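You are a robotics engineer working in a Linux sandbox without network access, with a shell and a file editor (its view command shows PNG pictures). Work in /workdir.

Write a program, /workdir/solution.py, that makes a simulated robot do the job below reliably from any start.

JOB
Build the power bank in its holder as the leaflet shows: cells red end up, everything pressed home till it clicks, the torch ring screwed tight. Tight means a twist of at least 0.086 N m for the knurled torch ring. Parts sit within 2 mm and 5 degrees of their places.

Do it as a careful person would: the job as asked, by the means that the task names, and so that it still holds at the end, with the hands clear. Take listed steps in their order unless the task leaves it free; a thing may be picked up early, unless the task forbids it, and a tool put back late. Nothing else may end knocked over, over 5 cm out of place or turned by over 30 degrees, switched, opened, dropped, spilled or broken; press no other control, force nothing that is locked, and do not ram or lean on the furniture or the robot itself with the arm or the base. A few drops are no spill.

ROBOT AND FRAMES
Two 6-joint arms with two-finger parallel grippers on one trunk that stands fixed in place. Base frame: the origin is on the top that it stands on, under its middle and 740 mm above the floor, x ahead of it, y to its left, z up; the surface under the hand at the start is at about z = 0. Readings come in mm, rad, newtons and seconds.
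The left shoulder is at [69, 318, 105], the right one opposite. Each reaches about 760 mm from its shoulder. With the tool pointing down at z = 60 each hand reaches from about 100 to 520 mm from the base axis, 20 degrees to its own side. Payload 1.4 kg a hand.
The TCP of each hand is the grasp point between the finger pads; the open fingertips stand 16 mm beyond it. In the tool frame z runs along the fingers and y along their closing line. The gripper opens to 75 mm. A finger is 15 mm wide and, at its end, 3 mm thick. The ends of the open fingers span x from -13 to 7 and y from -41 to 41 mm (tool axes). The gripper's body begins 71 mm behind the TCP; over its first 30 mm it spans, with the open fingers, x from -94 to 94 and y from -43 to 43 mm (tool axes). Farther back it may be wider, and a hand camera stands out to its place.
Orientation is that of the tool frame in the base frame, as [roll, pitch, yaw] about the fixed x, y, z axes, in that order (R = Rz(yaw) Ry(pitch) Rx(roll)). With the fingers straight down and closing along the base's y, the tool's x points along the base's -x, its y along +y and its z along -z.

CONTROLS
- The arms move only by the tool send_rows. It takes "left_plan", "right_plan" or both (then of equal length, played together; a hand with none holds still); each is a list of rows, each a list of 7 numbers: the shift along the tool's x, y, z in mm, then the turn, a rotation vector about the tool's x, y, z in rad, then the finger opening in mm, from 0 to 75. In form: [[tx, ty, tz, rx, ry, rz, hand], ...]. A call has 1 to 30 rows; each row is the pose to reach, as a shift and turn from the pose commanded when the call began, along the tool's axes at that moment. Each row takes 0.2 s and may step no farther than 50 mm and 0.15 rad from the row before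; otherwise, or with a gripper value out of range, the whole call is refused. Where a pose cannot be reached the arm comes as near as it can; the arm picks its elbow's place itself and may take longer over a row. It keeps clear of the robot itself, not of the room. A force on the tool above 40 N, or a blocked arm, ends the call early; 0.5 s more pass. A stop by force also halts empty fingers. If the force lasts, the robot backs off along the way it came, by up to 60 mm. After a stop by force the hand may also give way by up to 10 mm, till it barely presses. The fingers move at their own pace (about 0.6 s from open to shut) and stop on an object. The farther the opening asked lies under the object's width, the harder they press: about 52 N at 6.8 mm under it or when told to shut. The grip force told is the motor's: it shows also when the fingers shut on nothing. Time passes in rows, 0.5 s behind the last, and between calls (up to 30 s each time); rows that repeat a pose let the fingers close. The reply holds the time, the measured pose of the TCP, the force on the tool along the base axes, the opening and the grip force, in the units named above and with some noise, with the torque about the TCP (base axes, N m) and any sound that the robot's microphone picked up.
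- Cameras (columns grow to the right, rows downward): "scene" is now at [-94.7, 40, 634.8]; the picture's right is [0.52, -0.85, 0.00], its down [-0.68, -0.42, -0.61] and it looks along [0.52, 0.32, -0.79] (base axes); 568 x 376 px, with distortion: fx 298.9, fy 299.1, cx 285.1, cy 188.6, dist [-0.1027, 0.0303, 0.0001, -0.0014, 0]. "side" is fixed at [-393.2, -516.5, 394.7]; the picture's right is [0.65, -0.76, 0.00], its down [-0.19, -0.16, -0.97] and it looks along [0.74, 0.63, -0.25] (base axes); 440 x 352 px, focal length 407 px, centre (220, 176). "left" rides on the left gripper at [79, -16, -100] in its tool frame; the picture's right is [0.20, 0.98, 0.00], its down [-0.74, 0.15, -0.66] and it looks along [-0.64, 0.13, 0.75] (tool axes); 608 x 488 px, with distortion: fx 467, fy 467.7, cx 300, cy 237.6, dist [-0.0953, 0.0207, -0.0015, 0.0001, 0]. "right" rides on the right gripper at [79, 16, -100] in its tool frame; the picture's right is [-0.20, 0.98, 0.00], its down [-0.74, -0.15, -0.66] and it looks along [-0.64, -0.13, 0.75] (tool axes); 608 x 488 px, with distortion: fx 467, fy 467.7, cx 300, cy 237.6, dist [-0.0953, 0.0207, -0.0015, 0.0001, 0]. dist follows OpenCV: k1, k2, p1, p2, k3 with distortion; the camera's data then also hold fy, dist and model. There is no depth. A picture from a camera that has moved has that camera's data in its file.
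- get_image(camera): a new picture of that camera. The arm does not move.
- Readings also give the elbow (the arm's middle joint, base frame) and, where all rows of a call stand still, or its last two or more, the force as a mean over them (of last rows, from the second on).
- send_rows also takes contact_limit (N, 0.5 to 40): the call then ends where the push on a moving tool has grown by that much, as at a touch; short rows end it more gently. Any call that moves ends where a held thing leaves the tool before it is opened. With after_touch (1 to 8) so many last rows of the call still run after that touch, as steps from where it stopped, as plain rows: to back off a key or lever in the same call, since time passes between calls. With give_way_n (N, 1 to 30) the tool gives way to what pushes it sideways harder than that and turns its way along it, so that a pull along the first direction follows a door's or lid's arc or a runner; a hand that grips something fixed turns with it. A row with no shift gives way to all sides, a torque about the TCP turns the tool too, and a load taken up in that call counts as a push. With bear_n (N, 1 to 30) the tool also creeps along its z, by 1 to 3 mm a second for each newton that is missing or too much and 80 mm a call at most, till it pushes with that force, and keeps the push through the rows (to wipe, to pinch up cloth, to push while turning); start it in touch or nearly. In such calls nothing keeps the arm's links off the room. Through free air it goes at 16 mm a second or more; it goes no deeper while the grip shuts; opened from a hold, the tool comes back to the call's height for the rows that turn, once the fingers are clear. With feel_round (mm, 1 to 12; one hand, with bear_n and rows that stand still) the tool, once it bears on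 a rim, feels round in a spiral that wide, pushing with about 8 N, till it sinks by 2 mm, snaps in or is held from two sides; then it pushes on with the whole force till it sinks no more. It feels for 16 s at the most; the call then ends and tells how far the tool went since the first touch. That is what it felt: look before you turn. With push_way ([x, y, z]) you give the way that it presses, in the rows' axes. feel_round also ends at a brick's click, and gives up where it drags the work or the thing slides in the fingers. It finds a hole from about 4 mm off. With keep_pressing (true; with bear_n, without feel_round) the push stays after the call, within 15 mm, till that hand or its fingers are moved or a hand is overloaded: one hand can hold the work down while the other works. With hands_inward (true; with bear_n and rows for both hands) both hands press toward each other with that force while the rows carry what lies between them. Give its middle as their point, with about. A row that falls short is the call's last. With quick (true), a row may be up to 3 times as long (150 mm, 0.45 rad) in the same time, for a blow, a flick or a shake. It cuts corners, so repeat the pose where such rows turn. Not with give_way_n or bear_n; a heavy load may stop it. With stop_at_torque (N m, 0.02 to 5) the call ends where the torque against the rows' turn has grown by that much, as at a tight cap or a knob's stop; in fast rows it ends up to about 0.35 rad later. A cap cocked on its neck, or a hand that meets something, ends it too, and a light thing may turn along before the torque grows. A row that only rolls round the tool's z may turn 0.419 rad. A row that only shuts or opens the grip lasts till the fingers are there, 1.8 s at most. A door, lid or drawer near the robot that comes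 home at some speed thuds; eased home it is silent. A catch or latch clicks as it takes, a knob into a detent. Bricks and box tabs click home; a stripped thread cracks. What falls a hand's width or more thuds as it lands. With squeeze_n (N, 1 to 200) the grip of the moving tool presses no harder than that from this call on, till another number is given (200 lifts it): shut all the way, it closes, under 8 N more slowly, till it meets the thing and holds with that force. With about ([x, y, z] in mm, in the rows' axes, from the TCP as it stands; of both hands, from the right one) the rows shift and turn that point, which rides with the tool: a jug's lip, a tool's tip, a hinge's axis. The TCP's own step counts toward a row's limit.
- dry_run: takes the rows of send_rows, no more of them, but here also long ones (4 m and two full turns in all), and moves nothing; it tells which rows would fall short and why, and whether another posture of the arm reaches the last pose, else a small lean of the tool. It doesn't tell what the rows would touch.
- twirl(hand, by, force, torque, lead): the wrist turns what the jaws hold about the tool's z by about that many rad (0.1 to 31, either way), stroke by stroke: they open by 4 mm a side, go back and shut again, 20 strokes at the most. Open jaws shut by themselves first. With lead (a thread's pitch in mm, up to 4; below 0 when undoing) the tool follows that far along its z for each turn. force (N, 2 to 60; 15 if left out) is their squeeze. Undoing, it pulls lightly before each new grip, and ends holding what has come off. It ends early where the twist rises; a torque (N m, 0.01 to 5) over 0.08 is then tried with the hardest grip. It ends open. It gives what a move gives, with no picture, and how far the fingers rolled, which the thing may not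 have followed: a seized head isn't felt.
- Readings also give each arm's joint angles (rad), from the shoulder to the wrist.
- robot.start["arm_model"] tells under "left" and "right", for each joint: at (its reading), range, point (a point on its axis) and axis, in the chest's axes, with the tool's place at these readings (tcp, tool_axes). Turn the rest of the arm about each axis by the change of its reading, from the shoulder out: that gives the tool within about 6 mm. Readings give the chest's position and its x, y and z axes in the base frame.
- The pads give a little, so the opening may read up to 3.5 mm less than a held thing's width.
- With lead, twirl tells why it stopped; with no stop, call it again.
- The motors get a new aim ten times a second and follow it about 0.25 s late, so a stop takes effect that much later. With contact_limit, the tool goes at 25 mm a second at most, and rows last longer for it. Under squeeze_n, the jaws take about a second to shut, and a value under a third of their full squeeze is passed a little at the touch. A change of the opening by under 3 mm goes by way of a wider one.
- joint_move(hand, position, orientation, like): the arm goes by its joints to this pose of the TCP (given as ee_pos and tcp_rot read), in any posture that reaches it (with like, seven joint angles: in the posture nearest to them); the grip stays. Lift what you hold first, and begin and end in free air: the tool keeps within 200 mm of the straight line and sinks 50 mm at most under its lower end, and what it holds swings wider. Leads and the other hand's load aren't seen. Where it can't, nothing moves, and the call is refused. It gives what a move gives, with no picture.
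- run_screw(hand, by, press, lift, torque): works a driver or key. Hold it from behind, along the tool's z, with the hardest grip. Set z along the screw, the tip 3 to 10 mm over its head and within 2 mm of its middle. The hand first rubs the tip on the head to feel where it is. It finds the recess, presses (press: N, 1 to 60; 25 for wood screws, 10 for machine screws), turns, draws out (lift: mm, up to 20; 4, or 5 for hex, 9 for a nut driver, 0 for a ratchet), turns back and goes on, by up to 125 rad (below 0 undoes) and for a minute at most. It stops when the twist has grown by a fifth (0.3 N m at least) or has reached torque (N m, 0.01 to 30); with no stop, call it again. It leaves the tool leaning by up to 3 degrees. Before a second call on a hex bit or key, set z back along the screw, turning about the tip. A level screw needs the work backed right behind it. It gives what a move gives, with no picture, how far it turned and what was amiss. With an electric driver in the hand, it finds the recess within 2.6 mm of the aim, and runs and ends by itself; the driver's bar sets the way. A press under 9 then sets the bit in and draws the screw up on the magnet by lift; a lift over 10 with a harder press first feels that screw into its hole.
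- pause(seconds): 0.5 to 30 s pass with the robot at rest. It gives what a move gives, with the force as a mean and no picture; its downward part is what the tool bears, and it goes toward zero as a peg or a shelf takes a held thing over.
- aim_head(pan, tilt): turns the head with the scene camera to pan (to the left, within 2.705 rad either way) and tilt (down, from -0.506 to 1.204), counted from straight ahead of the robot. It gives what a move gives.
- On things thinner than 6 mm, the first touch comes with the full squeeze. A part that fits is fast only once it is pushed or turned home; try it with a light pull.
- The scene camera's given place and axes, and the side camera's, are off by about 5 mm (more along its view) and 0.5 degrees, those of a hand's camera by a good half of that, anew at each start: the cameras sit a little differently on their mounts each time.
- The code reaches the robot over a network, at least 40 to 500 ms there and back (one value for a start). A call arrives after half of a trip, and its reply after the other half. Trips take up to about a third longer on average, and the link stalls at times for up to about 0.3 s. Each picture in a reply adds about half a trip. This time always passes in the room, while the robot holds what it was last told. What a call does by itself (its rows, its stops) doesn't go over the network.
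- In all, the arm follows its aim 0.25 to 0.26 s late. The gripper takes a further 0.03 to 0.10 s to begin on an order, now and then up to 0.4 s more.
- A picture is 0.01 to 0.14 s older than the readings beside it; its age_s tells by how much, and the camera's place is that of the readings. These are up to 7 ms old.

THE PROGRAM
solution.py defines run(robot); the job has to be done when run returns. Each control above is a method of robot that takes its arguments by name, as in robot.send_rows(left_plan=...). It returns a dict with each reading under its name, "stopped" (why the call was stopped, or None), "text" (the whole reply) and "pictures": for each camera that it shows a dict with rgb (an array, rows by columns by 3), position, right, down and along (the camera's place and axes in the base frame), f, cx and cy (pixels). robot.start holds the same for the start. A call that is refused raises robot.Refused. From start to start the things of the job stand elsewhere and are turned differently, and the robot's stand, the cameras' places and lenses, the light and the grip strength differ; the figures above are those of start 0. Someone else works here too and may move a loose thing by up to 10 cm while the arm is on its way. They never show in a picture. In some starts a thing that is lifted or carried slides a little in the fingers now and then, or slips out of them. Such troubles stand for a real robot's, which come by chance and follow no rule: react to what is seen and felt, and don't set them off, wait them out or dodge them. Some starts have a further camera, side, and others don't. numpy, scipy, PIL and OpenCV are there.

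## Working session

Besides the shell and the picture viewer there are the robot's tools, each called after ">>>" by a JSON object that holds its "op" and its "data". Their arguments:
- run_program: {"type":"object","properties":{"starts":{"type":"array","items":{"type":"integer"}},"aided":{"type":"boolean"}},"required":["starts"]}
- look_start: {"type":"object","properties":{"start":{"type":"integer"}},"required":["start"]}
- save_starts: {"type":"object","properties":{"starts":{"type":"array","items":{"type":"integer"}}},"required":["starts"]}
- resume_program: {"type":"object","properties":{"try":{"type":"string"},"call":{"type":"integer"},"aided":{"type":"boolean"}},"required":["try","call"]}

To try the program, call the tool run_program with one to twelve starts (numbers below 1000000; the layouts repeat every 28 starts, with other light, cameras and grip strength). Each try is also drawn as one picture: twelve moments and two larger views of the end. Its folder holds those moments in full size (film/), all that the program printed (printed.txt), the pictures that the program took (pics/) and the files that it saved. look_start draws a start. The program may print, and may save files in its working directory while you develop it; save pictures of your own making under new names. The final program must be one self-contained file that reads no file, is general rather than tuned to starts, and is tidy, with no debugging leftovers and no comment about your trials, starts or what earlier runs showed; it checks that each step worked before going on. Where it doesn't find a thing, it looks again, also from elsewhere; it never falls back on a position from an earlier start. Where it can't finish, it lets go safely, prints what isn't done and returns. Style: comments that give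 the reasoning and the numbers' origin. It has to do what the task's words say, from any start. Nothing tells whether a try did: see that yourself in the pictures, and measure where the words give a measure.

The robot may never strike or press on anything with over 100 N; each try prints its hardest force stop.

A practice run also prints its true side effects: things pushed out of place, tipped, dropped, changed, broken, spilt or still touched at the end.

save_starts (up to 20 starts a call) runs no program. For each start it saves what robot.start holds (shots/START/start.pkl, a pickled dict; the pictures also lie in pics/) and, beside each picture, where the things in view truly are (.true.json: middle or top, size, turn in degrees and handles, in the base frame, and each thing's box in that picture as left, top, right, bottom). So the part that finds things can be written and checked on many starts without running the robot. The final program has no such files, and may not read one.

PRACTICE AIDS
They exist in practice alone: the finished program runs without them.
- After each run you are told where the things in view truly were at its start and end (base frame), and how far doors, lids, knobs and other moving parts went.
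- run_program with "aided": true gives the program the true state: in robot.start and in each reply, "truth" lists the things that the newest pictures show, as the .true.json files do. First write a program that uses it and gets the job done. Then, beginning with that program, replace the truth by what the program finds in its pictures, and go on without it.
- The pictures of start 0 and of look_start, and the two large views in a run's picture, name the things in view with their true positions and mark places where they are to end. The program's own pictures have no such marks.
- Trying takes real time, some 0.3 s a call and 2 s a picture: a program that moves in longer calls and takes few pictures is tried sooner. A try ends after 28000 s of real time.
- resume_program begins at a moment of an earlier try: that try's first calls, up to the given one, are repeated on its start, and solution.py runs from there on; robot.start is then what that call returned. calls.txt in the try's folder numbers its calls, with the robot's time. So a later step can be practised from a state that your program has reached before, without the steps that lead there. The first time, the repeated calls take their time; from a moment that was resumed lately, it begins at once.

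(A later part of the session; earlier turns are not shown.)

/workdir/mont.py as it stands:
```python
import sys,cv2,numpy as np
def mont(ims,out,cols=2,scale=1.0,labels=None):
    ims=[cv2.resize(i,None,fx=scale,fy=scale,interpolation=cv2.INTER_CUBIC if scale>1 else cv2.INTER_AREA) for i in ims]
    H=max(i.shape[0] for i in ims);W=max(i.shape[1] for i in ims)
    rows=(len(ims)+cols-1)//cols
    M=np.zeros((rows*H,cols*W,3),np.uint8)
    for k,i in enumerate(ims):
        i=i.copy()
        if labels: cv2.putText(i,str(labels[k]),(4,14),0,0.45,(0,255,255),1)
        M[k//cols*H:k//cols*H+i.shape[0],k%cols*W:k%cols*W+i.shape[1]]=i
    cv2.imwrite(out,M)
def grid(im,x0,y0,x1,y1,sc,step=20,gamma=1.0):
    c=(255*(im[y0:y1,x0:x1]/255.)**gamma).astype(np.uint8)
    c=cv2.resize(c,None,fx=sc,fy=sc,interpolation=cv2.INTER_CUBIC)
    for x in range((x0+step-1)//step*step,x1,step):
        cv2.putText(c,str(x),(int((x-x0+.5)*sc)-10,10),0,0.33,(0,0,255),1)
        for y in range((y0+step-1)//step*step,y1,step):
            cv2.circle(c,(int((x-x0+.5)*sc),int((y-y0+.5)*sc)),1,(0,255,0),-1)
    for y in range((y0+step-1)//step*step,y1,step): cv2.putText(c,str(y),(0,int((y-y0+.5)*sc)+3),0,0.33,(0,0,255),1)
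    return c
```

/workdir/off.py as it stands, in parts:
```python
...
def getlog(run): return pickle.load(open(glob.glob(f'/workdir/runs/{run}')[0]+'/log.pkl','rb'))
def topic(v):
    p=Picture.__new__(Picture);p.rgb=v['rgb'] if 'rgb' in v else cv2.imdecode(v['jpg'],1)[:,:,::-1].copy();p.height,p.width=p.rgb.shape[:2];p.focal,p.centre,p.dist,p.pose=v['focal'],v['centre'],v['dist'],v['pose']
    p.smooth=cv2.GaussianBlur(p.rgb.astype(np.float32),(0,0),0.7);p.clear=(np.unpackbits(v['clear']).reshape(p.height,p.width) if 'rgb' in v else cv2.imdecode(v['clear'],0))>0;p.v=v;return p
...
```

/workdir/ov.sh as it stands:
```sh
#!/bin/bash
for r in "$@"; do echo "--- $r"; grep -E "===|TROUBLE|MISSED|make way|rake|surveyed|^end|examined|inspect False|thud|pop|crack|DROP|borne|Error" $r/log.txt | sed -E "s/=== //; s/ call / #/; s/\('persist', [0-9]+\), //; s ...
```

```bash
cd /workdir && python -c "
from off import *
V=getlog('044_start58')[1]
print([(i,v['tag'][:5],v['n']) for i,v in enumerate(V) if 96<v['n']<200])
"; sed -n 1,200p src/30_parts.py | head -150
```

```text
[(28, 'blue ', 100), (29, 'blue ', 105), (30, 'blue ', 109), (31, 'fix', 109), (32, 'fix', 119), (33, 'blue ', 119), (34, 'fix', 136), (35, 'blue ', 136), (36, 'blue ', 139), (37, 'blue ', 165), (38, 'surve', 168), (39, 'surve', 172), (40, 'surve', 175), (41, 'surve', 179), (42, 'surve', 182), (43, 'surve', 186), (44, 'surve', 189), (45, 'surve', 192), (46, 'surve', 195), (47, 'surve', 198)]


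# ----------------------------------------------------------------------------
# The things. Each one's frame lies in the middle of its underside, with x along its length.
# Sizes were measured in the hand cameras' pictures, with the cells' pitch of 21 mm as the scale.
# ----------------------------------------------------------------------------
ANY, BRIGHT = np.zeros(3), np.ones(3) / 3
BLUE, RED, GREEN = np.array([-1.0, 0, 1]), np.array([1.0, -1, 0]), np.array([-0.7, 1, -0.3])
GRID = [(21.0 * i, 10.5 * j) for j in (-1, 1) for i in range(-2, 3)]
HOLDER_TOP = 12.0
TOPPLED = shift(z=9) @ turn(1, 90 * DEG) @ shift(z=-32.5)  # a cell that lies with its red end along x


def rectangle(x, y, z, length, width, colour, count):
    return [line((*a + (x, y), z), (*b + (x, y), z), (*out, 0), colour, max(2, round(count * np.linalg.norm(b - a) / length)))
            for a, b, out, _ in sides(length, width, 0.8)]


def can_sides(eye, radius, low, high, colour, count):
    """The two lines along which the eye grazes an upright cylinder."""
    if np.hypot(*eye[:2]) < 1.5 * radius:
        return []
    toward, aside = np.arctan2(eye[1], eye[0]), np.arccos(radius / np.hypot(*eye[:2]))
    outs = [np.array([np.cos(a), np.sin(a), 0]) for a in (toward - aside, toward + aside)]
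    return [line(radius * out + (0, 0, low), radius * out + (0, 0, high), out, colour, count) for out in outs]


def holder_edges(eye):
    """The white plate, its four screws and the black foot with its rim."""
    top = HOLDER_TOP
    edges = box_outline(eye, 149.85, 80.08, None, top, 6, 2 * BRIGHT + BLUE)
    edges += box_outline(eye, 116.6, 53.8, top, None, 4, -BRIGHT)
    for a, b, out, count in sides(111.2, 48.2, 3):
        if (a - eye[:2]) @ out > 0.62 * (eye[2] - top):
            edges.append(line((*a, top + 6.24), (*b, top + 6.24), (*out, 0), -BRIGHT, count))
    for a, b, out, count in sides(116.6, 53.8, 4):
        if 0 < (a - eye[:2]) @ out < 0.3 * (eye[2] - top):
            edges.append(line((*a, top), (*b, top), (*out, 0), -BRIGHT, count))
    return np.vstack(edges + [circle(x, y, top + 2.58, 1.8, -2 * BRIGHT, 10) for x in (-66.93, 66.93) for y in (-29.97, 29.97)])


def blue_edges(eye):
    return np.vstack(box_outline(eye, 106.1, 43.15, 0, 2, 2, 1.5 * BLUE) + [circle(x, y, 2, 6, -1.5 * BLUE, 12) for x, y in GRID])


def grey_edges(eye):
    """The outline and the far half of each hole's rim, behind which the shaded wall shows."""
    holes = [circle(x, y, 10, 9.3, -4 * BRIGHT, 12, np.arctan2(y - eye[1], x - eye[0]), 3.0) for x, y in GRID]
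    return np.vstack(box_outline(eye, 106.8, 44, 0, 10, 2, ANY) + holes)


def orange_edges(eye):
    return np.vstack(box_outline(eye, 106.8, 43.8, 0, 10, 3, -1.5 * BLUE) + [circle(x, y, 10, 4, BLUE, 12) for x, y in GRID])


def red_edges(eye):
    strips = [edge for y in (-10.5, 10.5) for edge in rectangle(0, y, 2, 92.35, 6.3, -1.5 * RED, 16)]
    return np.vstack(box_outline(eye, 99.6, 37.55, 0, 2, 2, 1.5 * RED) + strips)


def board_edges(eye):
    """The green plate, its lamp and its two chips, less what its two sockets hide."""
    edges = box_outline(eye, 97.7, 35.7, 4.4, 6, 2, 2 * GREEN) + [circle(0, 0, 6.5, 3.1, BRIGHT, 12)]
    for at in np.array([(18, 9, 0), (-18, -9, 0)]):
        edges += [edge[1::len(edge) // 4] + np.r_[at, np.zeros(9)] for edge in box_outline(eye - at, 9, 9, 6, 7.5, 1, -2 * GREEN)]
    edges = np.vstack(edges)
    for x in (-40, 40):
        edges = edges[~hidden(eye, edges[:, :3], (x - 4.5, -8, 6), (x + 4.5, 8, 15))]
    return edges


def sleeve_outline(eye):
    """The outline, with the two upright corners that the eye grazes."""
    edges = box_outline(eye, 115.7, 52.7, 0, 80, 4, 1.5 * BLUE)
    for way in np.array([(-1, -1), (-1, 1), (1, -1), (1, 1)]):
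        if (eye[:2] * way > (57.85, 26.35)).sum() == 1:
            corner = np.r_[way * (55.85, 24.35), np.zeros(10)]
            grazed = sorted(can_sides(eye - corner[:3], 2, 3, 77, 1.5 * BLUE, 16), key=lambda edge: edge[0, 6:8] @ way)
            edges += [edge + corner for edge in grazed[1:]]
    return np.vstack(edges)


def sleeve_edges(eye):
    """A side that is seen at a flat angle mirrors the table: it is hardly blue, but still darker."""
    edges = sleeve_outline(eye)
    edges[(edges[:, 2] < 79) & (((eye - edges[:, :3]) * edges[:, 6:9]).sum(1) < 0.3 * np.linalg.norm(eye)), 9:] -= BRIGHT
    return edges


def held_sleeve_edges(eye):
    """In the hand little of the outline shows, but the lower rim does, through the sleeve."""
    rim = np.vstack(rectangle(0, 0, 0, 112, 49, BRIGHT - 1.5 * BLUE, 30))
    mouth = rim[:, :2] + (eye[:2] - rim[:, :2]) * 80 / eye[2]
    return np.vstack([sleeve_outline(eye), rim[(abs(mouth) < (55, 23.5)).all(1)]])


def cover_edges(eye):
    """The outline, the windows for the sockets and the neck's bore."""
    windows = [edge for x in (-40.1, 40.1) for edge in rectangle(x, 0, 10.6, 8.5, 15.9, ANY, 3)]
    return np.vstack(box_outline(eye, 116, 52.75, 6.6, 10.6, 5, ANY) + windows + [circle(0, 0, 18, 10.06, -3 * BRIGHT, 32)])


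def reflector_edges(eye):
    """Both sides of the rim; the rest mirrors the room. From afar the rim is bright, and the lens blurs it to some 3 pixels.
    Near by it may mirror the dark hand, and the hole for the lamp shows through it."""
    if np.linalg.norm(eye) > 190:
        half = max(0.7, np.linalg.norm(eye) / 330)
        return np.vstack([circle(0, 0, 10, 9.32 + half, 4 * BRIGHT, 32), circle(0, 0, 10, 9.32 - half, -4 * BRIGHT, 32)])
    hole = circle(0, 0, 2, 2.9, ANY, 16)
    mouth = hole[:, :2] + (eye[:2] - hole[:, :2]) * 8 / (eye[2] - 2)
    return np.vstack([circle(0, 0, 10, 9.85, ANY, 32), circle(0, 0, 10, 8.8, ANY, 32), hole[np.hypot(*mouth.T) < 8.6]])


def seated_reflector_edges(eye):
    """In the dark neck only the rim's outer side shows."""
    return circle(0, 0, 10, 9.75, 3 * BRIGHT, 32)


def ring_edges(eye):
    toward = np.arctan2(eye[1], eye[0])
    return np.vstack([circle(0, 0, 12, 15.7, 1.5 * RED, 24, toward + np.pi, 3.0), circle(0, 0, 0, 15.7, 1.5 * RED, 20, toward, 2.4),
                      circle(0, 0, 12, 8.8, -1.5 * RED, 20, toward, 3.4)] + can_sides(eye, 15.7, 1, 11, 1.5 * RED, 4))


def cell_top_edges(eye):
    """The white disc in its thin green rim, whose colour is lost from afar."""
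    return circle(0, 0, 64, 7.42, -2.5 * GREEN + BRIGHT * (np.linalg.norm(eye) > 280), 32)


def cell_edges(eye):
    """The top and the red band. The glossy sides mirror the room, so they only serve to tell a cell from afar."""
    toward, edges = np.arctan2(eye[1], eye[0]), [cell_top_edges(eye)]
    if np.hypot(*eye[:2]) > 9 + 0.25 * (eye[2] - 64):
        edges.append(circle(0, 0, 54.57, 8.83, RED, 12, toward, 1.9))
        edges += can_sides(eye, 8.7, 20, 40, 4 * GREEN, 10) if np.linalg.norm(eye) > 280 else [circle(0, 0, 62.22, 8.83, -RED, 12, toward, 2)]
    return np.vstack(edges)


def held_cell_edges(eye):
    """In the air the cell's foot shows too, and tells how it hangs."""
    return np.vstack([cell_edges(eye), circle(0, 0, 0, 9, 4 * GREEN, 24, np.arctan2(eye[1], eye[0]), 2.6)])


def rack_edges(eye):
    holes = [circle(x, 0, 18, 9.74, -2 * BRIGHT, 8, np.arctan2(eye[1], eye[0] - x), 3.0) for x in range(-80, 81, 40)]
    return np.vstack(box_outline(eye, 199.8, 30.4, None, 18, 4, 2 * BRIGHT + BLUE) + box_outline(eye, 199.8, 30.4, 0, None, 4, ANY) + holes)


class Kind:
    """A kind of thing: its edges, its size, how high over its underside the fingertips take it,
```

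```bash
cd /workdir && python show.py 044_start58 "[31,33,35,36,37]" 600 n 3 && sed -n 150,220p src/30_parts.py && cat src/50_find.py
```

```text
    """A kind of thing: its edges, its size, how high over its underside the fingertips take it,
    the heights at which it may rest, how many of it the job has, and its edges when it is held."""

    def __init__(self, name, edges, size, tip=None, rests=(0,), count=1, held_edges=None):
        self.name, self.edges, self.held_edges, self.size = name, edges, held_edges or edges, np.array(size, float)
        self.tip, self.rests, self.count = tip, rests, count
        self.round = size[0] == size[1]
        self.period = 15 if self.round else 180 if edges else 360  # a turn (degrees) that leaves it the same
        self.offsets = around(1.4, int(edges is reflector_edges))  # where fits begin: the two sides of a thin rim look alike
        if self.round:
            self.corners = np.vstack([circle(0, 0, z, size[0] / 2, ANY, 12)[:, :3] for z in (0, size[2])])
        else:
            self.corners = np.array([(x, y, z) for x in np.linspace(-0.5, 0.5, 7) for y in (-0.5, 0, 0.5) for z in (0, 1)]) * size
        if edges:
            every = np.unique(np.vstack([edges(np.array([x, y, 300.0])) for x in (-150, 150) for y in (-150, 150)]).round(3), axis=0)
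            self.template = every[every[:, 5] == 0][::max(1, len(every) // 90)]  # the level edges, as seen from all sides


BLUE_PLATE = Kind("blue contact plate", blue_edges, (107, 44, 2), -2, (12, 0))  # on a block of the tray, or on the table
GREY_SPACER = Kind("grey cell spacer", grey_edges, (107, 44, 10), 5.7)
CELL = Kind("cell", cell_edges, (18, 18, 65), 58.5, (4, 0), 10, held_cell_edges)  # in a rack, or on the table
LYING_CELL = Kind("lying cell", None, (65, 18, 18), 2.5, count=0)  # found by its colours
ORANGE_SPACER = Kind("orange cell spacer", orange_edges, (107, 44, 10), 2.5)
RED_PLATE = Kind("red contact plate", red_edges, (100, 38, 2), -2, (12, 0))
BOARD = Kind("board", board_edges, (98, 36, 7), 1.5, (3,))  # on anything
SLEEVE = Kind("sleeve", sleeve_edges, (116, 53, 80), 35, held_edges=held_sleeve_edges)
COVER = Kind("cover", cover_edges, (116, 53, 11), 6)
REFLECTOR = Kind("reflector", reflector_edges, (20, 20, 10), 4.5)
RING = Kind("torch ring", ring_edges, (32, 32, 12), 3.5)
RACK = Kind("rack", rack_edges, (200, 31, 18), count=2)
KINDS = (BLUE_PLATE, ORANGE_SPACER, RED_PLATE, BOARD, SLEEVE, GREY_SPACER, COVER, RACK, CELL, LYING_CELL, RING, REFLECTOR)


# ----------------------------------------------------------------------------
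# Finding things in a picture.
# ----------------------------------------------------------------------------
def peaks(score, least, apart):
    """Rows and columns of the local maxima above least, the highest first."""
    top = (score > least) & (score == cv2.dilate(score, np.ones((apart, apart), np.uint8)))
    return sorted(zip(*np.nonzero(top)), key=lambda at: -score[at])


def find_holders(picture):
    """Poses at which the scene picture may show the holder, the likeliest first: a white frame
    that is brighter on all four sides than both the black foot in it and the mat round it."""
    step = 3.0  # mm, about a pixel
    y, x = np.meshgrid(np.arange(-750, 750, step), np.arange(100, 600, step))
    uv = picture.pixels(np.stack([x, y, np.full(x.shape, HOLDER_TOP)], -1))
    blue = np.log(sample(picture.smooth, uv)[..., 2] + 12)
    v, u = np.meshgrid(*[np.arange(-36, 37) * step] * 2)
    yaws, scores = np.arange(0, 180, 6) * DEG, []
    for yaw in yaws:
        a, b = u * np.cos(yaw) + v * np.sin(yaw), v * np.cos(yaw) - u * np.sin(yaw)

        def mean(where):
            return cv2.filter2D(blue, -1, where.astype(np.float32) / where.sum())

        foot = np.maximum(*[mean((abs(a - s * 27) < 26) & (abs(b) < 20)) for s in (-1, 1)])
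        frame = np.array([mean((abs(a - s * 68) < 5) & (abs(b) < 24)) for s in (-1, 1)]
                         + [mean((abs(b - s * 35) < 4) & (abs(a) < 60)) for s in (-1, 1)])
        mat = np.array([mean((abs(a - s * 90) < 7) & (abs(b) < 30)) for s in (-1, 1)]
                       + [mean((abs(b - s * 56) < 7) & (abs(a) < 60)) for s in (-1, 1)])
        scores.append(np.minimum(0.7 * (frame.min(0) - foot), np.median(frame - mat, 0)) * picture.sees(uv))
    scores = np.array(scores, np.float32)
    found = []
    for at in peaks(scores.max(0), 0.2, 21)[:4]:
        guess = inv(picture.pose) @ flat(x[at], y[at], 0, yaws[scores.argmax(0)[at]])
        fit = Fit(picture, holder_edges, guess, spread(4, 4, 0.1, 0.1, 0.1, 4), (3, 2))
        T = picture.pose @ fit.pose
        found.append((scores.max(0)[at] * fit.share, flat(T[0, 3], T[1, 3], 0, yaw_of(T))))
        log("holder?", vec(found[-1][1]), round(scores.max(0)[at], 2), round(fit.share, 2))  #D
    return [T for _, T in sorted(found, key=lambda pair: -pair[0])]


class TopView:
    """A picture laid out on a level grid, in which the edges of a thing are sought at every place and turn."""

    def __init__(self, picture, step):
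        self.picture, self.step, self.levels, self.maps = picture, step, {}, {}
        u, v = np.meshgrid(np.linspace(0, picture.width, 5), np.linspace(0, 0.83 * picture.height, 5))
        shown = np.vstack([picture.on_plane(np.c_[u.ravel(), v.ravel()], z)[:, :2] for z in (0, 65)])
        shown = np.clip(shown, picture.pose[:2, 3] - 420, picture.pose[:2, 3] + 420)
        low, high = shown.min(0) - 20, shown.max(0) + 20
        self.y, self.x = np.meshgrid(np.arange(low[1], high[1], step), np.arange(low[0], high[0], step))

    def level(self, z):
        """The slopes along x and y of the colours' logarithms on the plane at height z, over two steps of the grid."""
        if z not in self.levels:
            uv = self.picture.pixels(np.stack([self.x, self.y, np.full(self.x.shape, z)], -1))
            log = np.log(sample(self.picture.smooth, uv) + 12)
            shown = cv2.erode(self.picture.sees(uv).astype(np.float32), None)[..., None]
            self.levels[z] = [cv2.Sobel(log, -1, 1 - k, k, scale=0.25) * shown for k in (1, 0)]
        return self.levels[z]

    def edge_map(self, z, colour, sector, border):
        """How well (0 to 100) an edge of this colour shows within a step of each place, facing one of 16 ways."""
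        key = (round(z / 3) * 3, tuple(colour), border)
        if key not in self.maps:
            gx, gy = (slope @ np.float32(colour if colour.any() else 4 * BRIGHT) for slope in self.level(key[0]))
            strength, way = cv2.cartToPolar(-gx, -gy)
            strength = np.uint8(np.clip(250 * strength - 30, 0, 100))
            way = np.uint8(np.rint(way * 32 / np.pi))
            period = 64 if colour.any() else 32
            self.maps[key] = [np.pad(cv2.dilate(strength * ((way + np.uint8(67 - 4 * k)) % period <= 6), None), border).astype(np.uint16)
                              for k in range(16)]
        return self.maps[key][sector % 16]

    def search(self, kind, most):
        """The level poses at which the most of a kind's edges show."""
        border, (rows, columns) = int(np.linalg.norm(kind.size[:2]) / 2 / self.step) + 2, self.x.shape
        yaws = [0.0] if kind.round else np.arange(0, kind.period * DEG, 4 * self.step / kind.size[0])
        scores = np.zeros((len(yaws), rows, columns), np.uint16)
        for score, yaw in zip(scores, yaws):
            places = np.rint(apply(turn(2, yaw), kind.template[:, :3]) / self.step).astype(int) + border
            sectors = np.rint((np.arctan2(kind.template[:, 7], kind.template[:, 6]) + yaw) * 8 / np.pi).astype(int)
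            for edge, (i, j, _), sector in zip(kind.template, places, sectors):
                score += self.edge_map(edge[2] + kind.rests[0], edge[9:], sector, border)[i:i + rows, j:j + columns]
        best = cv2.GaussianBlur(scores.max(0).astype(np.float32), (0, 0), 0.7) / (100 * len(kind.template))
        return [flat(self.x[at], self.y[at], kind.rests[0], yaws[scores[:, at[0], at[1]].argmax()])
                for at in peaks(best, 0.15, int(kind.size[1] / self.step))[:most]]


class Thing:
    """A thing on the table. merit says how surely it is one, weight how well its pose is known."""

    def __init__(self, kind, pose, merit=1.0, weight=0.0):
        self.kind, self.pose, self.merit, self.weight = kind, pose, merit, weight
        self.tries = 0  # how often it was gone for in vain
        self.missed = []  # the tool's poses at which the fingers did not get it
        self.askew = kind is LYING_CELL  # a cell that may not stand upright, so that one picture cannot tell its pose

    @property
    def box(self):
        return self.pose, self.kind.size

    @property
    def top(self):
        return self.pose @ shift(z=self.kind.size[2])


def leeway(leaning):
    """How far a thing's pose may be from a guess at it, if it may lean on something and if not."""
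    return spread(8, 8, 6, 6, 6, 4) if leaning else spread(5, 5, 2, 1, 1, 3)


def sightings(picture, kinds, lost=(), expected=None):
    """The things of these kinds in a hand's picture. One that was lost may have landed on something, so it is also
    sought tilted; one that is expected is also sought just where it was. Other things that look alike fit by up to 0.6 of their edges."""
    views, eye = {False: TopView(picture, 2.0), True: TopView(picture, 1.0)}, picture.pose[:3, 3]
    for kind in kinds:
        prior, reaches = leeway(kind is BOARD or kind in lost), (5, 3, 2) if kind.round else (10, 6, 3, 2)
        stands = [(z, np.eye(4)) for z in kind.rests]
        if kind in lost:
            stands += [(12, np.eye(4))] + [(7, turn(axis, way * DEG)) for axis, most in ((0, 15), (1, 8)) for way in (-most, most)]
        fits = [max((Fit(picture, kind.edges, inv(picture.pose) @ shift(*(T[:3, 3] - eye) * (z - T[2, 3]) / (T[2, 3] - eye[2])) @ T @ lean, prior, reaches)
                     for z, lean in stands), key=lambda fit: fit.count) for T in views[kind.round].search(kind, kind.count + 3)]
        again = [best_fit(picture, kind.edges, inv(picture.pose) @ expected.pose, prior, (4, 8), around(4))] if expected and expected.kind is kind else []
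        for fit in fits + again:
            whole, ease = fit.count / len(kind.edges(inv(fit.pose)[:3, 3])), 0.1 * (fit in again)
            if fit.share > 0.62 - ease and whole > 0.45 - ease:
                yield Thing(kind, picture.pose @ fit.pose, (2 * fit.share + whole) / 3, whole ** 2 / np.linalg.norm(fit.pose[:3, 3]))


# A cell as one picture shows it, however it lies: the eye, the ray to the middle of the red band,
# the way across that ray in which the red end points, and whether the picture holds all of it.
Streak = collections.namedtuple("Streak", "eye ray way whole")


def streaks(picture):
    """The patches of green with red at one end that are as wide as a cell, and longer than that."""
    log, eye = np.log(picture.smooth + 12), picture.pose[:3, 3]
    green = (log[..., 1] - log[..., ::2].max(2) > 0.2) & picture.clear
    red = (log @ RED > 0.4) & (log[..., 1] - log[..., 2] < 0.4) & picture.clear  # and not orange
    both = cv2.morphologyEx(np.uint8(green | red), cv2.MORPH_CLOSE, np.ones((7, 7)))  # closing bridges the glint
    for outline in cv2.findContours(both, cv2.RETR_EXTERNAL, cv2.CHAIN_APPROX_SIMPLE)[0]:
        if cv2.contourArea(outline) < 200:
            continue
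        patch = cv2.fillConvexPoly(np.zeros_like(both), cv2.convexHull(outline), 1) > 0
        if not 0.015 < red[patch].mean() < 0.3 or green[patch].mean() < 0.3:
            continue
        rays = picture.rays(np.argwhere(patch)[:, ::-1]) @ picture.pose[:3, :3].T
        rays /= np.linalg.norm(rays, axis=1, keepdims=True)
        ray, middle = rays[red[patch]].mean(0), rays.mean(0)
        way, across = np.linalg.svd(rays - middle, full_matrices=False)[2][:2]
        ray -= across * ((ray - middle) @ across)
        if 13 < np.ptp(rays @ across) * (eye[2] - 25) / abs(middle[2]) < 26 and np.ptp(rays @ way) > 1.6 * np.ptp(rays @ across):
            rim = np.argwhere(cv2.dilate(np.uint8(patch), np.ones((5, 5))))[:, ::-1]
            yield Streak(eye, ray / np.linalg.norm(ray), way * np.sign((ray - middle) @ way), picture.sees(rim, 1).all())


def cell_pose(views):
    """A cell's pose from its streaks in several pictures. Each puts its axis in a plane through the eye.
    As far as they leave it open, it lies flat on the table."""
    axis = np.linalg.svd([np.cross(view.ray, view.way) for view in views] + [(0, 0, 0.04)])[2][2]
    axis *= np.sign(sum(view.way for view in views) @ axis)
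    A, b = np.diag([0, 0, 1e-3]), np.array([0, 0, 9e-3])
    for view in views:
        # The band's near side lies on average 7 mm off the axis, so its ray meets the axis farther on.
        slant, across = view.ray @ axis, np.eye(3) - np.outer(view.ray, view.ray)
        A, b = A + across, b + across @ (view.eye - axis * (58.4 + 7 * slant / np.sqrt(max(1 - slant ** 2, 0.05))))
    return flat(*np.linalg.solve(A, b), np.arctan2(axis[1], axis[0])) @ turn(1, np.arccos(axis[2]))
```

View /workdir/v/a.png

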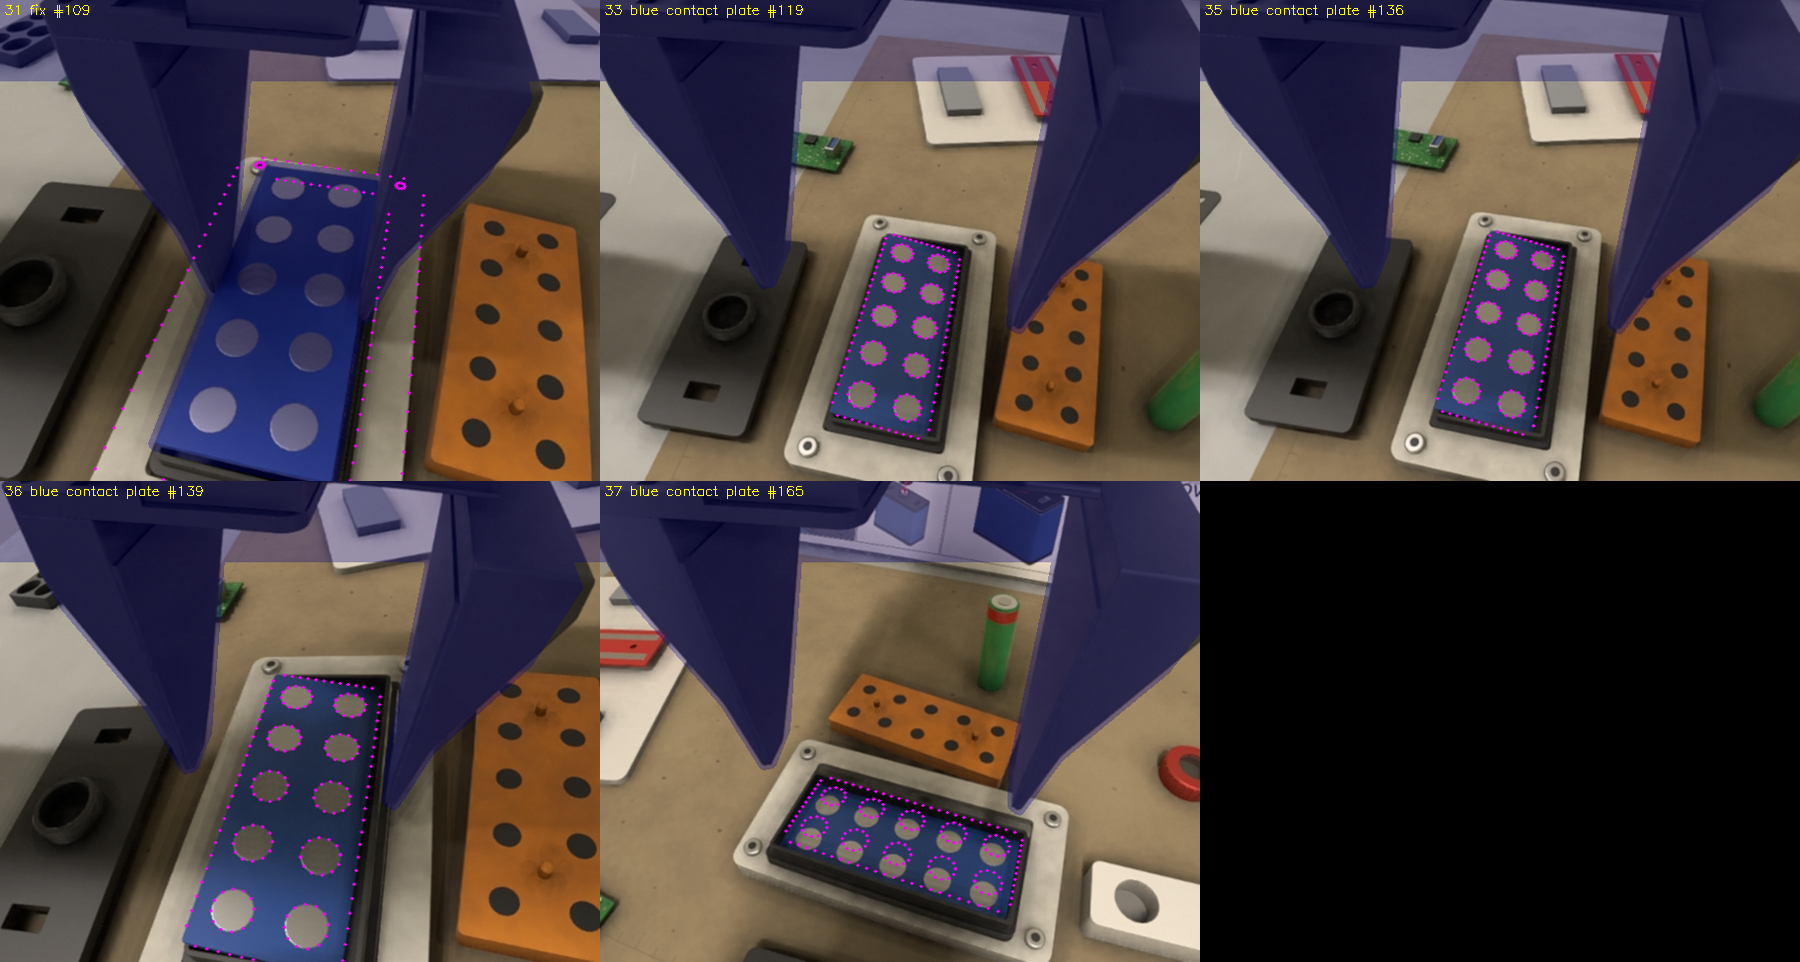

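```bash
cd /workdir && python -c "
from off import *
L,V=getlog('044_start58')
for l in L:
    if 108<l[0]<166 and l[1]=='send_rows': print(l[0],l[3]['clock'],l[3]['left_ee_pos'],l[3]['left_grip_width'],l[3]['left_finger_force'],l[3]['left_ft_force'],l[3].get('heard'))
im=cv2.imread('runs/044_start58/pics/165_left.png')[::-1,::-1]
a=cv2.resize(im[220:488,100:500],None,fx=2.2,fy=2.2,interpolation=cv2.INTER_CUBIC)
cv2.imwrite('v/a.png',a)
"; cat runs/044_start58/printed.txt | tail -30 | cut -c1-300
```

```text
110 202.1 [317.7, 334.5, 40.2] 42.6 51.2 [-4.0, 0.0, -1.1] None
111 203.9 [318.8, 336.5, 40.3] 42.6 51.0 [-0.1, -0.7, -0.2] None
112 205.7 [318.2, 336.2, 40.1] 42.6 50.9 [-1.5, -1.1, -0.3] None
113 207.4 [317.1, 334.9, 40.7] 42.6 50.9 [2.7, 0.5, -0.1] None
114 209.2 [315.7, 334.6, 35.6] 42.6 50.4 [2.2, 2.5, 1.7] None
115 212.0 [315.5, 334.9, 35.4] 42.6 50.5 [1.8, 0.1, 3.0] None
116 213.2 [312.8, 334.4, 35.7] 56.3 0.1 [1.6, 0.8, 1.8] None
118 217.2 [319.0, 293.5, 114.4] 74.6 0.0 [3.3, 1.7, 1.1] None
120 220.6 [317.9, 347.5, 46.6] 0.2 33.5 [1.2, 0.2, 2.0] None
121 222.4 [315.9, 345.9, 39.4] 0.2 33.7 [2.7, 1.4, 0.7] None
122 225.2 [315.1, 346.5, 33.3] 0.2 34.2 [2.0, 1.7, 4.7] None
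124 227.4 [314.7, 345.8, 47.1] 0.2 34.2 [2.9, 0.7, 0.8] None
125 229.8 [318.0, 303.1, 46.3] 0.2 33.6 [0.7, 0.4, -0.2] None
126 231.7 [316.1, 303.1, 40.4] 0.2 33.6 [3.6, -0.3, 1.4] None
127 234.5 [315.0, 303.2, 33.4] 0.2 33.9 [-0.4, -0.7, 4.8] None
129 236.7 [313.6, 303.1, 49.2] 0.2 33.8 [3.6, -0.3, 0.5] None
130 239.5 [316.9, 371.1, 45.5] 0.2 34.1 [-1.8, -1.6, -0.3] None
131 241.3 [317.8, 368.8, 45.9] 0.2 33.7 [4.0, 1.7, 1.7] None
132 243.0 [315.9, 368.8, 40.2] 0.2 33.8 [1.8, -1.1, -0.3] None
133 245.8 [314.6, 368.3, 33.4] 0.2 33.7 [0.8, -0.3, 5.5] None
135 249.7 [316.7, 292.2, 113.4] 74.7 0.1 [-0.5, 0.9, -0.2] None
138 253.6 [315.2, 334.0, 43.9] 59.7 0.1 [0.3, 0.9, 0.3] None
140 255.8 [314.4, 333.7, 32.5] 59.5 0.1 [-1.8, 0.2, 3.4] None
141 257.6 [314.6, 334.7, 33.1] 60.1 0.1 [2.1, 0.7, 1.6] None
142 259.4 [315.0, 333.9, 33.2] 60.1 0.0 [2.3, -0.1, 0.8] None
143 261.1 [315.2, 334.0, 33.2] 60.1 0.0 [2.1, 0.6, 0.4] None
144 262.9 [315.6, 334.2, 33.0] 60.1 0.1 [2.6, 0.0, 1.5] None
145 263.9 [315.5, 334.0, 33.0] 60.1 0.1 [1.6, 1.1, 0.1] None
146 265.7 [315.1, 334.4, 32.6] 60.1 0.1 [-2.2, -1.4, 3.9] None
147 267.4 [315.6, 333.9, 33.0] 60.1 0.0 [-1.9, -0.5, 0.6] None
148 269.2 [315.8, 334.5, 33.0] 60.1 0.1 [1.5, 0.0, 1.5] None
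149 270.2 [315.8, 334.5, 33.0] 60.1 0.2 [2.4, 0.1, 1.6] None
150 272.1 [316.0, 334.1, 32.6] 60.1 0.2 [0.8, -0.1, 3.6] None
151 273.0 [315.4, 334.8, 32.7] 60.1 0.0 [0.0, -1.2, 3.5] None
152 274.8 [315.3, 334.7, 32.8] 60.1 0.0 [-5.5, -0.6, 2.9] None
153 276.6 [315.8, 334.5, 33.2] 60.1 0.1 [-1.2, -0.3, 2.0] None
154 278.3 [316.1, 334.8, 33.3] 60.1 0.2 [1.0, 0.6, 1.6] None
155 279.3 [316.2, 334.7, 33.3] 60.1 0.2 [2.3, 0.7, 2.1] None
156 281.1 [315.7, 334.6, 32.7] 59.9 0.2 [-6.7, -2.0, 4.5] None
157 282.3 [319.2, 335.1, 32.0] 48.4 0.8 [-1.5, -1.0, 3.5] None
158 284.0 [319.8, 334.9, 31.5] 48.6 0.0 [-1.9, -0.6, 4.8] None
159 286.8 [319.8, 334.5, 31.8] 48.5 0.1 [-1.7, -0.3, 2.0] None
160 288.0 [332.5, 335.5, 30.8] 0.8 51.0 [-0.5, 0.4, 1.1] None
162 291.0 [333.3, 335.3, 108.3] 0.8 51.8 [-4.4, -1.3, -3.1] None
164 296.6 [292.1, 328.4, 113.4] 74.7 0.0 [3.7, 0.0, 1.7] None
Stopped, as no blue contact plate was found. Not done: blue contact plate, grey cell spacer, cell, cell, cell, cell, cell, cell, cell, cell, cell, cell, orange cell spacer, red contact plate, board, sleeve, cover, reflector, torch ring
```

View /workdir/v/a.png

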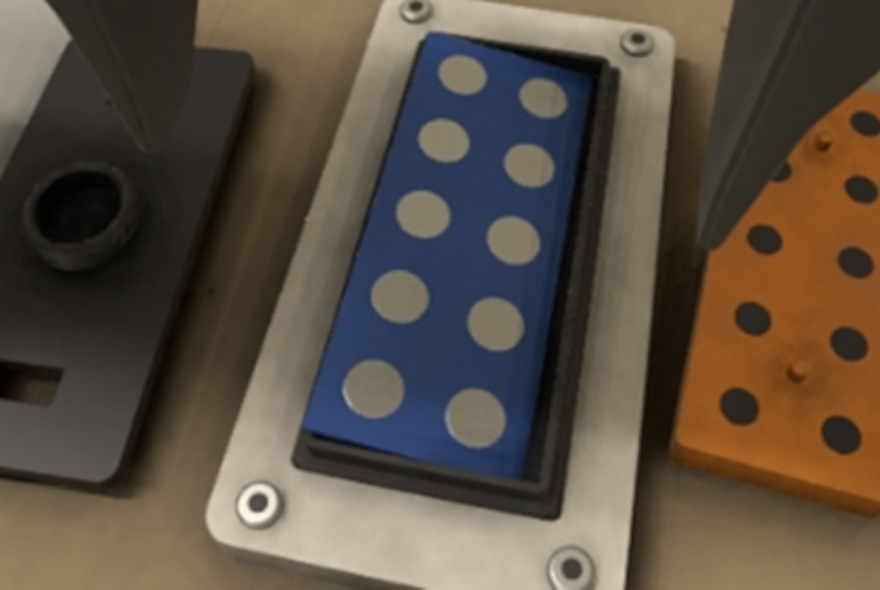

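```bash
cd /workdir && python -c "
from off import *
L,V=getlog('044_start58')
ims=[]
p=topic(V[37]);im=p.rgb[::-1,::-1,::-1]
ims.append(cv2.resize(im[230:488,130:500],None,fx=2.4,fy=2.4,interpolation=cv2.INTER_CUBIC))
i=[i for i,v in enumerate(V) if v['tag'].startswith('blue')][-1]
p=topic(V[i]);im=p.rgb[::-1,::-1,::-1]
ims.append(cv2.resize(im[230:488,130:500],None,fx=2.4,fy=2.4,interpolation=cv2.INTER_CUBIC))
cv2.imwrite('v/a.png',np.hstack(ims))
"; grep -h -A1 "=== blue" -A14 runs/04[0-4]*/log.txt runs/03[5-9]*/log.txt | grep -E "entered|measure blue" | cut -c1-150
```

```text
 entered [ 0.79 -0.2   3.39 -0.2  -0.73  0.08] False
 entered [ 0.29 -0.15  0.21 -0.01  0.09  0.17] False
 measure blue contact plate 0.92 [ 0.98  1.26 -1.51 -0.18 -0.64 -0.03] [([314.0, 430.0, 12.0], -90.0, 0)]
 entered [-0.29  0.47  0.77  0.33  0.24  0.18] False
 measure blue contact plate 0.94 [-0.46 -0.81  0.06 -0.34 -0.05  0.04] [([316.0, 429.0, 12.0], -90.0, 0)]
 entered [ 0.31 -0.67  1.48 -0.39 -0.25 -0.1 ] False
 entered [-0.55  1.28  0.27  0.24  0.41 -0.06] False
 measure blue contact plate 0.95 [-0.54  1.79  5.1  10.43  0.43 -0.84] []
 entered [-0.36  0.96 -0.03  0.32 -0.42 -0.19] False
 measure blue contact plate 0.82 [ 1.48  0.52 -2.66  0.02 -1.06 -0.46] []
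 entered [ 0.09  0.13 -0.1  -0.24 -0.01 -0.25] False
 measure blue contact plate 0.89 [ 0.04 -0.59 -0.34 -0.08 -0.11 -0.15] []
 entered [-0.52  0.14 -0.42  1.15  0.6   0.21] False
 measure blue contact plate 0.93 [ 0.71  0.54 -0.9   0.01 -0.17 -0.02] []
 entered [ 0.51  0.16  1.14 -0.1  -0.26  0.2 ] False
 measure blue contact plate 0.91 [ 0.62  0.25 -1.16 -0.03 -0.62  0.04] []
 entered [ 0.31 -0.22  0.18 -0.07  0.14 -0.12] False
 measure blue contact plate 0.82 [ 0.11 -0.06  0.28  0.49  0.11 -0.02] []
 entered [ 0.29 -0.49  0.6   0.3  -0.04 -0.13] False
 entered [ 0.41  0.7   1.78  0.31 -0.69  0.  ] False
 entered [-0.3   0.45  0.45  0.13  0.74 -0.05] False
 measure blue contact plate 0.93 [ 0.1  -0.24 -0.66 -0.16 -0.26  0.04] []
 entered [ 1.38  1.11  0.82  0.1  -0.04  0.13] False
 measure blue contact plate 0.84 [ 0.04  0.23 -0.34  0.29 -0.09  0.44] []
 entered [-0.21  0.2   0.99  0.25 -0.31  0.22] False
 measure blue contact plate 0.86 [-0.68  0.06  1.37 -0.42  0.38  0.02] []
 entered [-0.02  0.14 -1.52 -0.52  0.01 -0.  ] False
 measure blue contact plate 0.81 [-0.23  0.01  0.27  0.13  0.05 -0.02] [([315.0, 330.0, 12.0], 90.0, 0)]
 entered [-0.16  0.56 -0.07  0.08 -0.24 -0.03] False
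 measure blue contact plate 0.89 [ 0.32 -0.19 -0.74  0.3  -0.29 -0.12] [([216.0, 330.0, 12.0], -90.0, 0)]
 entered [-0.77  0.04 -0.05 -0.1  -0.21  0.  ] False
 measure blue contact plate 0.81 [-0.49  0.12  0.32  0.4   0.1   0.25] [([315.0, -70.0, 12.0], -90.0, 0)]
```

View /workdir/v/a.png

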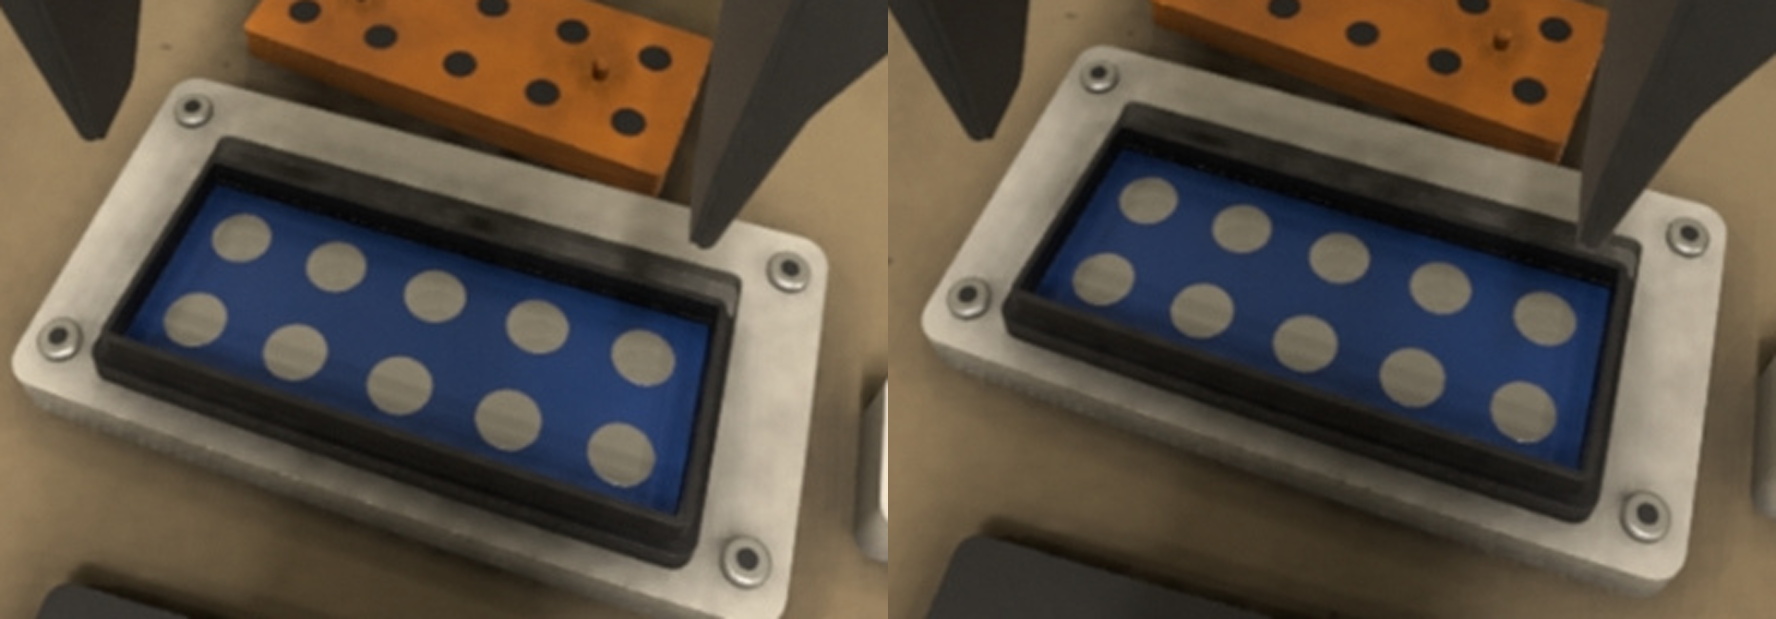

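```bash
cd /workdir && ./ov.sh runs/044_start78 runs/044_start79 | cut -c1-2500; grep -n -A70 "=== orange" runs/044_start78/log.txt | grep -v "lined\| fix " | cut -c1-160
```

```text
--- runs/044_start78
 surveyed [1, 1, 1, 1, 1, 1, 1, 2, 10, 0, 1, 1]|blue t 190 #98|grey t 244 #129|cell t 296 #160|cell t 340 #184|cell t 387 #210|cell t 432 #234|cell t 475 #258|cell t 517 #282|cell t 570 #311|cell t 618 #339|cell t 675 #371|cell t 724 #399|orange t 779 #427|12x MISSED|TROUBLE the orange does not go in |12x MISSED|TROUBLE the orange does not go in |12x MISSED|TROUBLE the orange does not go in |12x MISSED|TROUBLE the orange does not go in |12x MISSED|TROUBLE the orange does not go in |end 975 calls 2595 s, cpu 111|
--- runs/044_start79
 surveyed [1, 1, 1, 1, 1, 1, 1, 2, 11, 0, 1, 1]|blue t 215 #116|grey t 261 #146|cell t 300 #172|cell t 337 #197|cell t 382 #227|cell t 415 #250|cell t 452 #275|TROUBLE the fingers missed the cell |cell t 525 #319|TROUBLE a pose is out of reach |3xTROUBLE something is in the hands way | inspect False [ 405.58 -418.74 1.86 -0.14 -0.17 -0. ] moved [0. 0. 0.] things 13|TROUBLE a pose is out of reach |2xTROUBLE something is in the hands way |end 525 calls 1123 s, cpu 92|
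202:=== orange cell spacer t 779.4 call 427
204- measure cell 0.72 [ 0.77 -0.47 -0.01  0.    0.01  0.  ] 
205- measure cell 0.75 [ 0.65 -0.42 -0.    0.   -0.    0.  ] 
206- measure cell 0.88 [ 0.44 -0.3   0.    0.   -0.    0.  ] 
207- measure cell 1.0 [ 0.37 -0.31 -0.01 -0.    0.01  0.  ] 
208- measure cell 0.22 [ 0.13  0.83  0.   -0.   -0.   -0.  ] 
209- measure cell 0.72 [ 0.87 -0.4  -0.    0.    0.   -0.  ] 
210- measure cell 0.84 [ 0.42  0.12 -0.   -0.   -0.01 -0.  ] 
211- measure cell 0.91 [ 0.41 -0.3  -0.   -0.   -0.    0.  ] 
212- measure cell 1.0 [ 0.41  0.19 -0.   -0.    0.   -0.  ] 
213- measure cell 1.0 [ 0.52  0.06 -0.01 -0.    0.   -0.  ] 
214- inspect True [437.94 251.46  -0.12  -0.59   0.37  96.77] moved [0.41 2.59 1.5 ] things 9
215- grip 0.3 left [0.  0.  2.5 0.  0.  0. ] 60.0 q [-14.27  31.46  -1.38 -29.12   1.83 -70.72]
216- close 0.99 173 [-0.75 -0.84 -0.12 -0.07  0.31  0.04]
219- at [ 0.03  0.15  0.52 -0.27  0.16  0.2 ]
220- held 0.99 162 [ 0.95 -0.11  0.33 -0.18 -0.06  0.04] 43.5
221- held 0.99 163 [ 0.08 -0.   -0.1  -0.05 -0.07 -0.02] 43.5
223- held 0.99 161 [-0.04 -0.01  0.05  0.    0.02 -0.  ] 43.5
226- entered [-1.32 -0.83  0.96 -0.33  0.3   0.05] False
227- MISSED
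228- held 0.98 160 [-0.   -0.   -0.01 -0.04  0.01 -0.  ] 43.5
231- entered [-0.83 -0.72  0.51 -0.5   0.39 -0.07] False
232- MISSED
233- held 0.99 162 [ 0.02  0.   -0.02  0.03  0.04 -0.  ] 43.5
236- entered [-1.49 -0.58  0.65 -0.15  0.62 -0.07] False
237- MISSED
238- held 0.97 159 [-0.    0.   -0.01 -0.01  0.   -0.  ] 43.5
241- entered [-0.7  -0.11  0.95  0.23  0.57 -0.09] False
242- MISSED
243- held 1.0 164 [ 0.03  0.02 -0.04  0.03  0.01  0.  ] 43.5
246- entered [-0.46  0.35  0.62 -0.12  0.4  -0.08] False
247- MISSED
248- held 0.99 162 [-0.05 -0.02  0.05 -0.03  0.08 -0.01] 43.5
251- entered [-0.33 -0.38  0.72  0.27  0.89 -0.05] False
252- MISSED
253- held 0.99 163 [ 0.01  0.   -0.02 -0.01  0.01  0.  ] 43.5
256- entered [-0.48  0.18  0.58  0.01  0.72 -0.11] False
257- MISSED
258- held 0.99 163 [-0.05  0.01  0.05  0.04  0.1   0.  ] 43.5
261- entered [0.31 0.27 0.89 0.24 0.48 0.12] False
262- MISSED
263- held 0.99 163 [ 0.03 -0.01 -0.03 -0.07  0.11 -0.02] 43.5
266- entered [ 0.78 -0.    0.83 -0.25  0.41 -0.17] False
267- MISSED
268- held 0.99 163 [-0.06 -0.02  0.06 -0.03  0.09  0.03] 43.5
271- entered [0.21 0.04 0.62 0.1  0.48 0.01] False
272- MISSED
```

```bash
cd /workdir && sed -n 40,201p runs/044_start78/log.txt | grep -E "===|entered|pushed|pressed|heard|measure" | cut -c1-130;  python -c "
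from off import *
V=getlog('044_start78')[1]
print([(i,v['tag'][:5],v['n']) for i,v in enumerate(V) if 270<v['n']<435 and v['tag']=='fix'])
"
```

```text
 entered [-1.16  0.54 -3.    0.45  0.31 -0.19] False
 pushed 12 [-1.15  0.03  0.71  0.27  0.32 -0.22] False
 pushed 18.0 [-1.11 -0.1   0.84  0.17  0.29 -0.33] False
   # 157 send_rows {'heard': 'snap'}
 pressed [ 9.96 -0.14 23.15] to [ 9.85 -0.35 22.8 ] True
 measure grey cell spacer 0.97 [-0.71 -0.53  1.03 -0.21  0.48 -0.07] []
=== cell t 296.6 call 160
 entered [-0.84  0.64 -2.76 -0.16  0.67 -0.23] False
   # 183 send_rows {'heard': 'snap'}
 pushed 16 [-0.74  1.03  0.84  0.04  0.79 -0.05] True
=== cell t 340.1 call 184
 entered [-0.05  0.28 -3.13  0.53  0.18  0.03] False
   # 209 send_rows {'heard': 'snap'}
 pushed 16 [ 0.02  0.22 -0.65  0.52  0.19  0.09] True
=== cell t 387.8 call 210
 entered [ 0.03  0.1  -3.64  0.44 -0.2   0.06] False
   # 233 send_rows {'heard': 'snap'}
 pushed 16 [-0.98  1.1  -0.51  0.62  0.02  0.02] True
=== cell t 432.7 call 234
 entered [-0.45  0.33 -2.47  0.81 -0.3  -0.21] False
   # 257 send_rows {'heard': 'snap'}
 pushed 16 [-1.14  1.04 -1.1   0.77 -0.22 -0.31] True
=== cell t 475.1 call 258
 entered [-0.37  1.35 -1.97  0.46  0.6   0.06] False
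   # 281 send_rows {'heard': 'snap'}
 pushed 16 [-0.02  0.05 -1.16  0.23  0.56  0.16] True
=== cell t 517.5 call 282
 entered [-1.24 -0.14 -2.7   0.33  0.01 -0.17] False
   # 311 send_rows {'heard': 'snap'}
 pressed [41.67  9.24 83.88] to [40.98  9.75 77.47] True
=== cell t 570.3 call 311
 entered [-0.88  0.71 -2.23  0.93  0.58  0.16] False
   # 339 send_rows {'heard': 'snap'}
 pressed [21.1  10.67 84.62] to [20.79 11.79 77.2 ] True
=== cell t 618.6 call 339
 entered [-0.02 -0.37 -1.99  0.89  0.16  0.07] False
   # 371 send_rows {'heard': 'snap'}
 pressed [ 0.21  9.62 84.87] to [-0.19 10.85 77.68] True
=== cell t 675.1 call 371
 entered [ 0.26 -0.19 -2.38  0.8  -0.01 -0.25] False
   # 399 send_rows {'heard': 'snap'}
 pressed [-20.73  10.44  84.15] to [-20.67  10.1   77.32] True
=== cell t 724.7 call 399
 entered [-0.6  -0.94 -2.52  0.43 -0.78  0.21] False
   # 427 send_rows {'heard': 'snap'}
 pressed [-43.16  10.95  83.37] to [-43.73  10.79  77.58] True
[(73, 'fix', 275), (75, 'fix', 278), (80, 'fix', 298), (82, 'fix', 301), (87, 'fix', 327), (89, 'fix', 330), (94, 'fix', 355), (96, 'fix', 358), (101, 'fix', 388), (103, 'fix', 391), (108, 'fix', 415), (110, 'fix', 418), (111, 'fix', 430)]
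```

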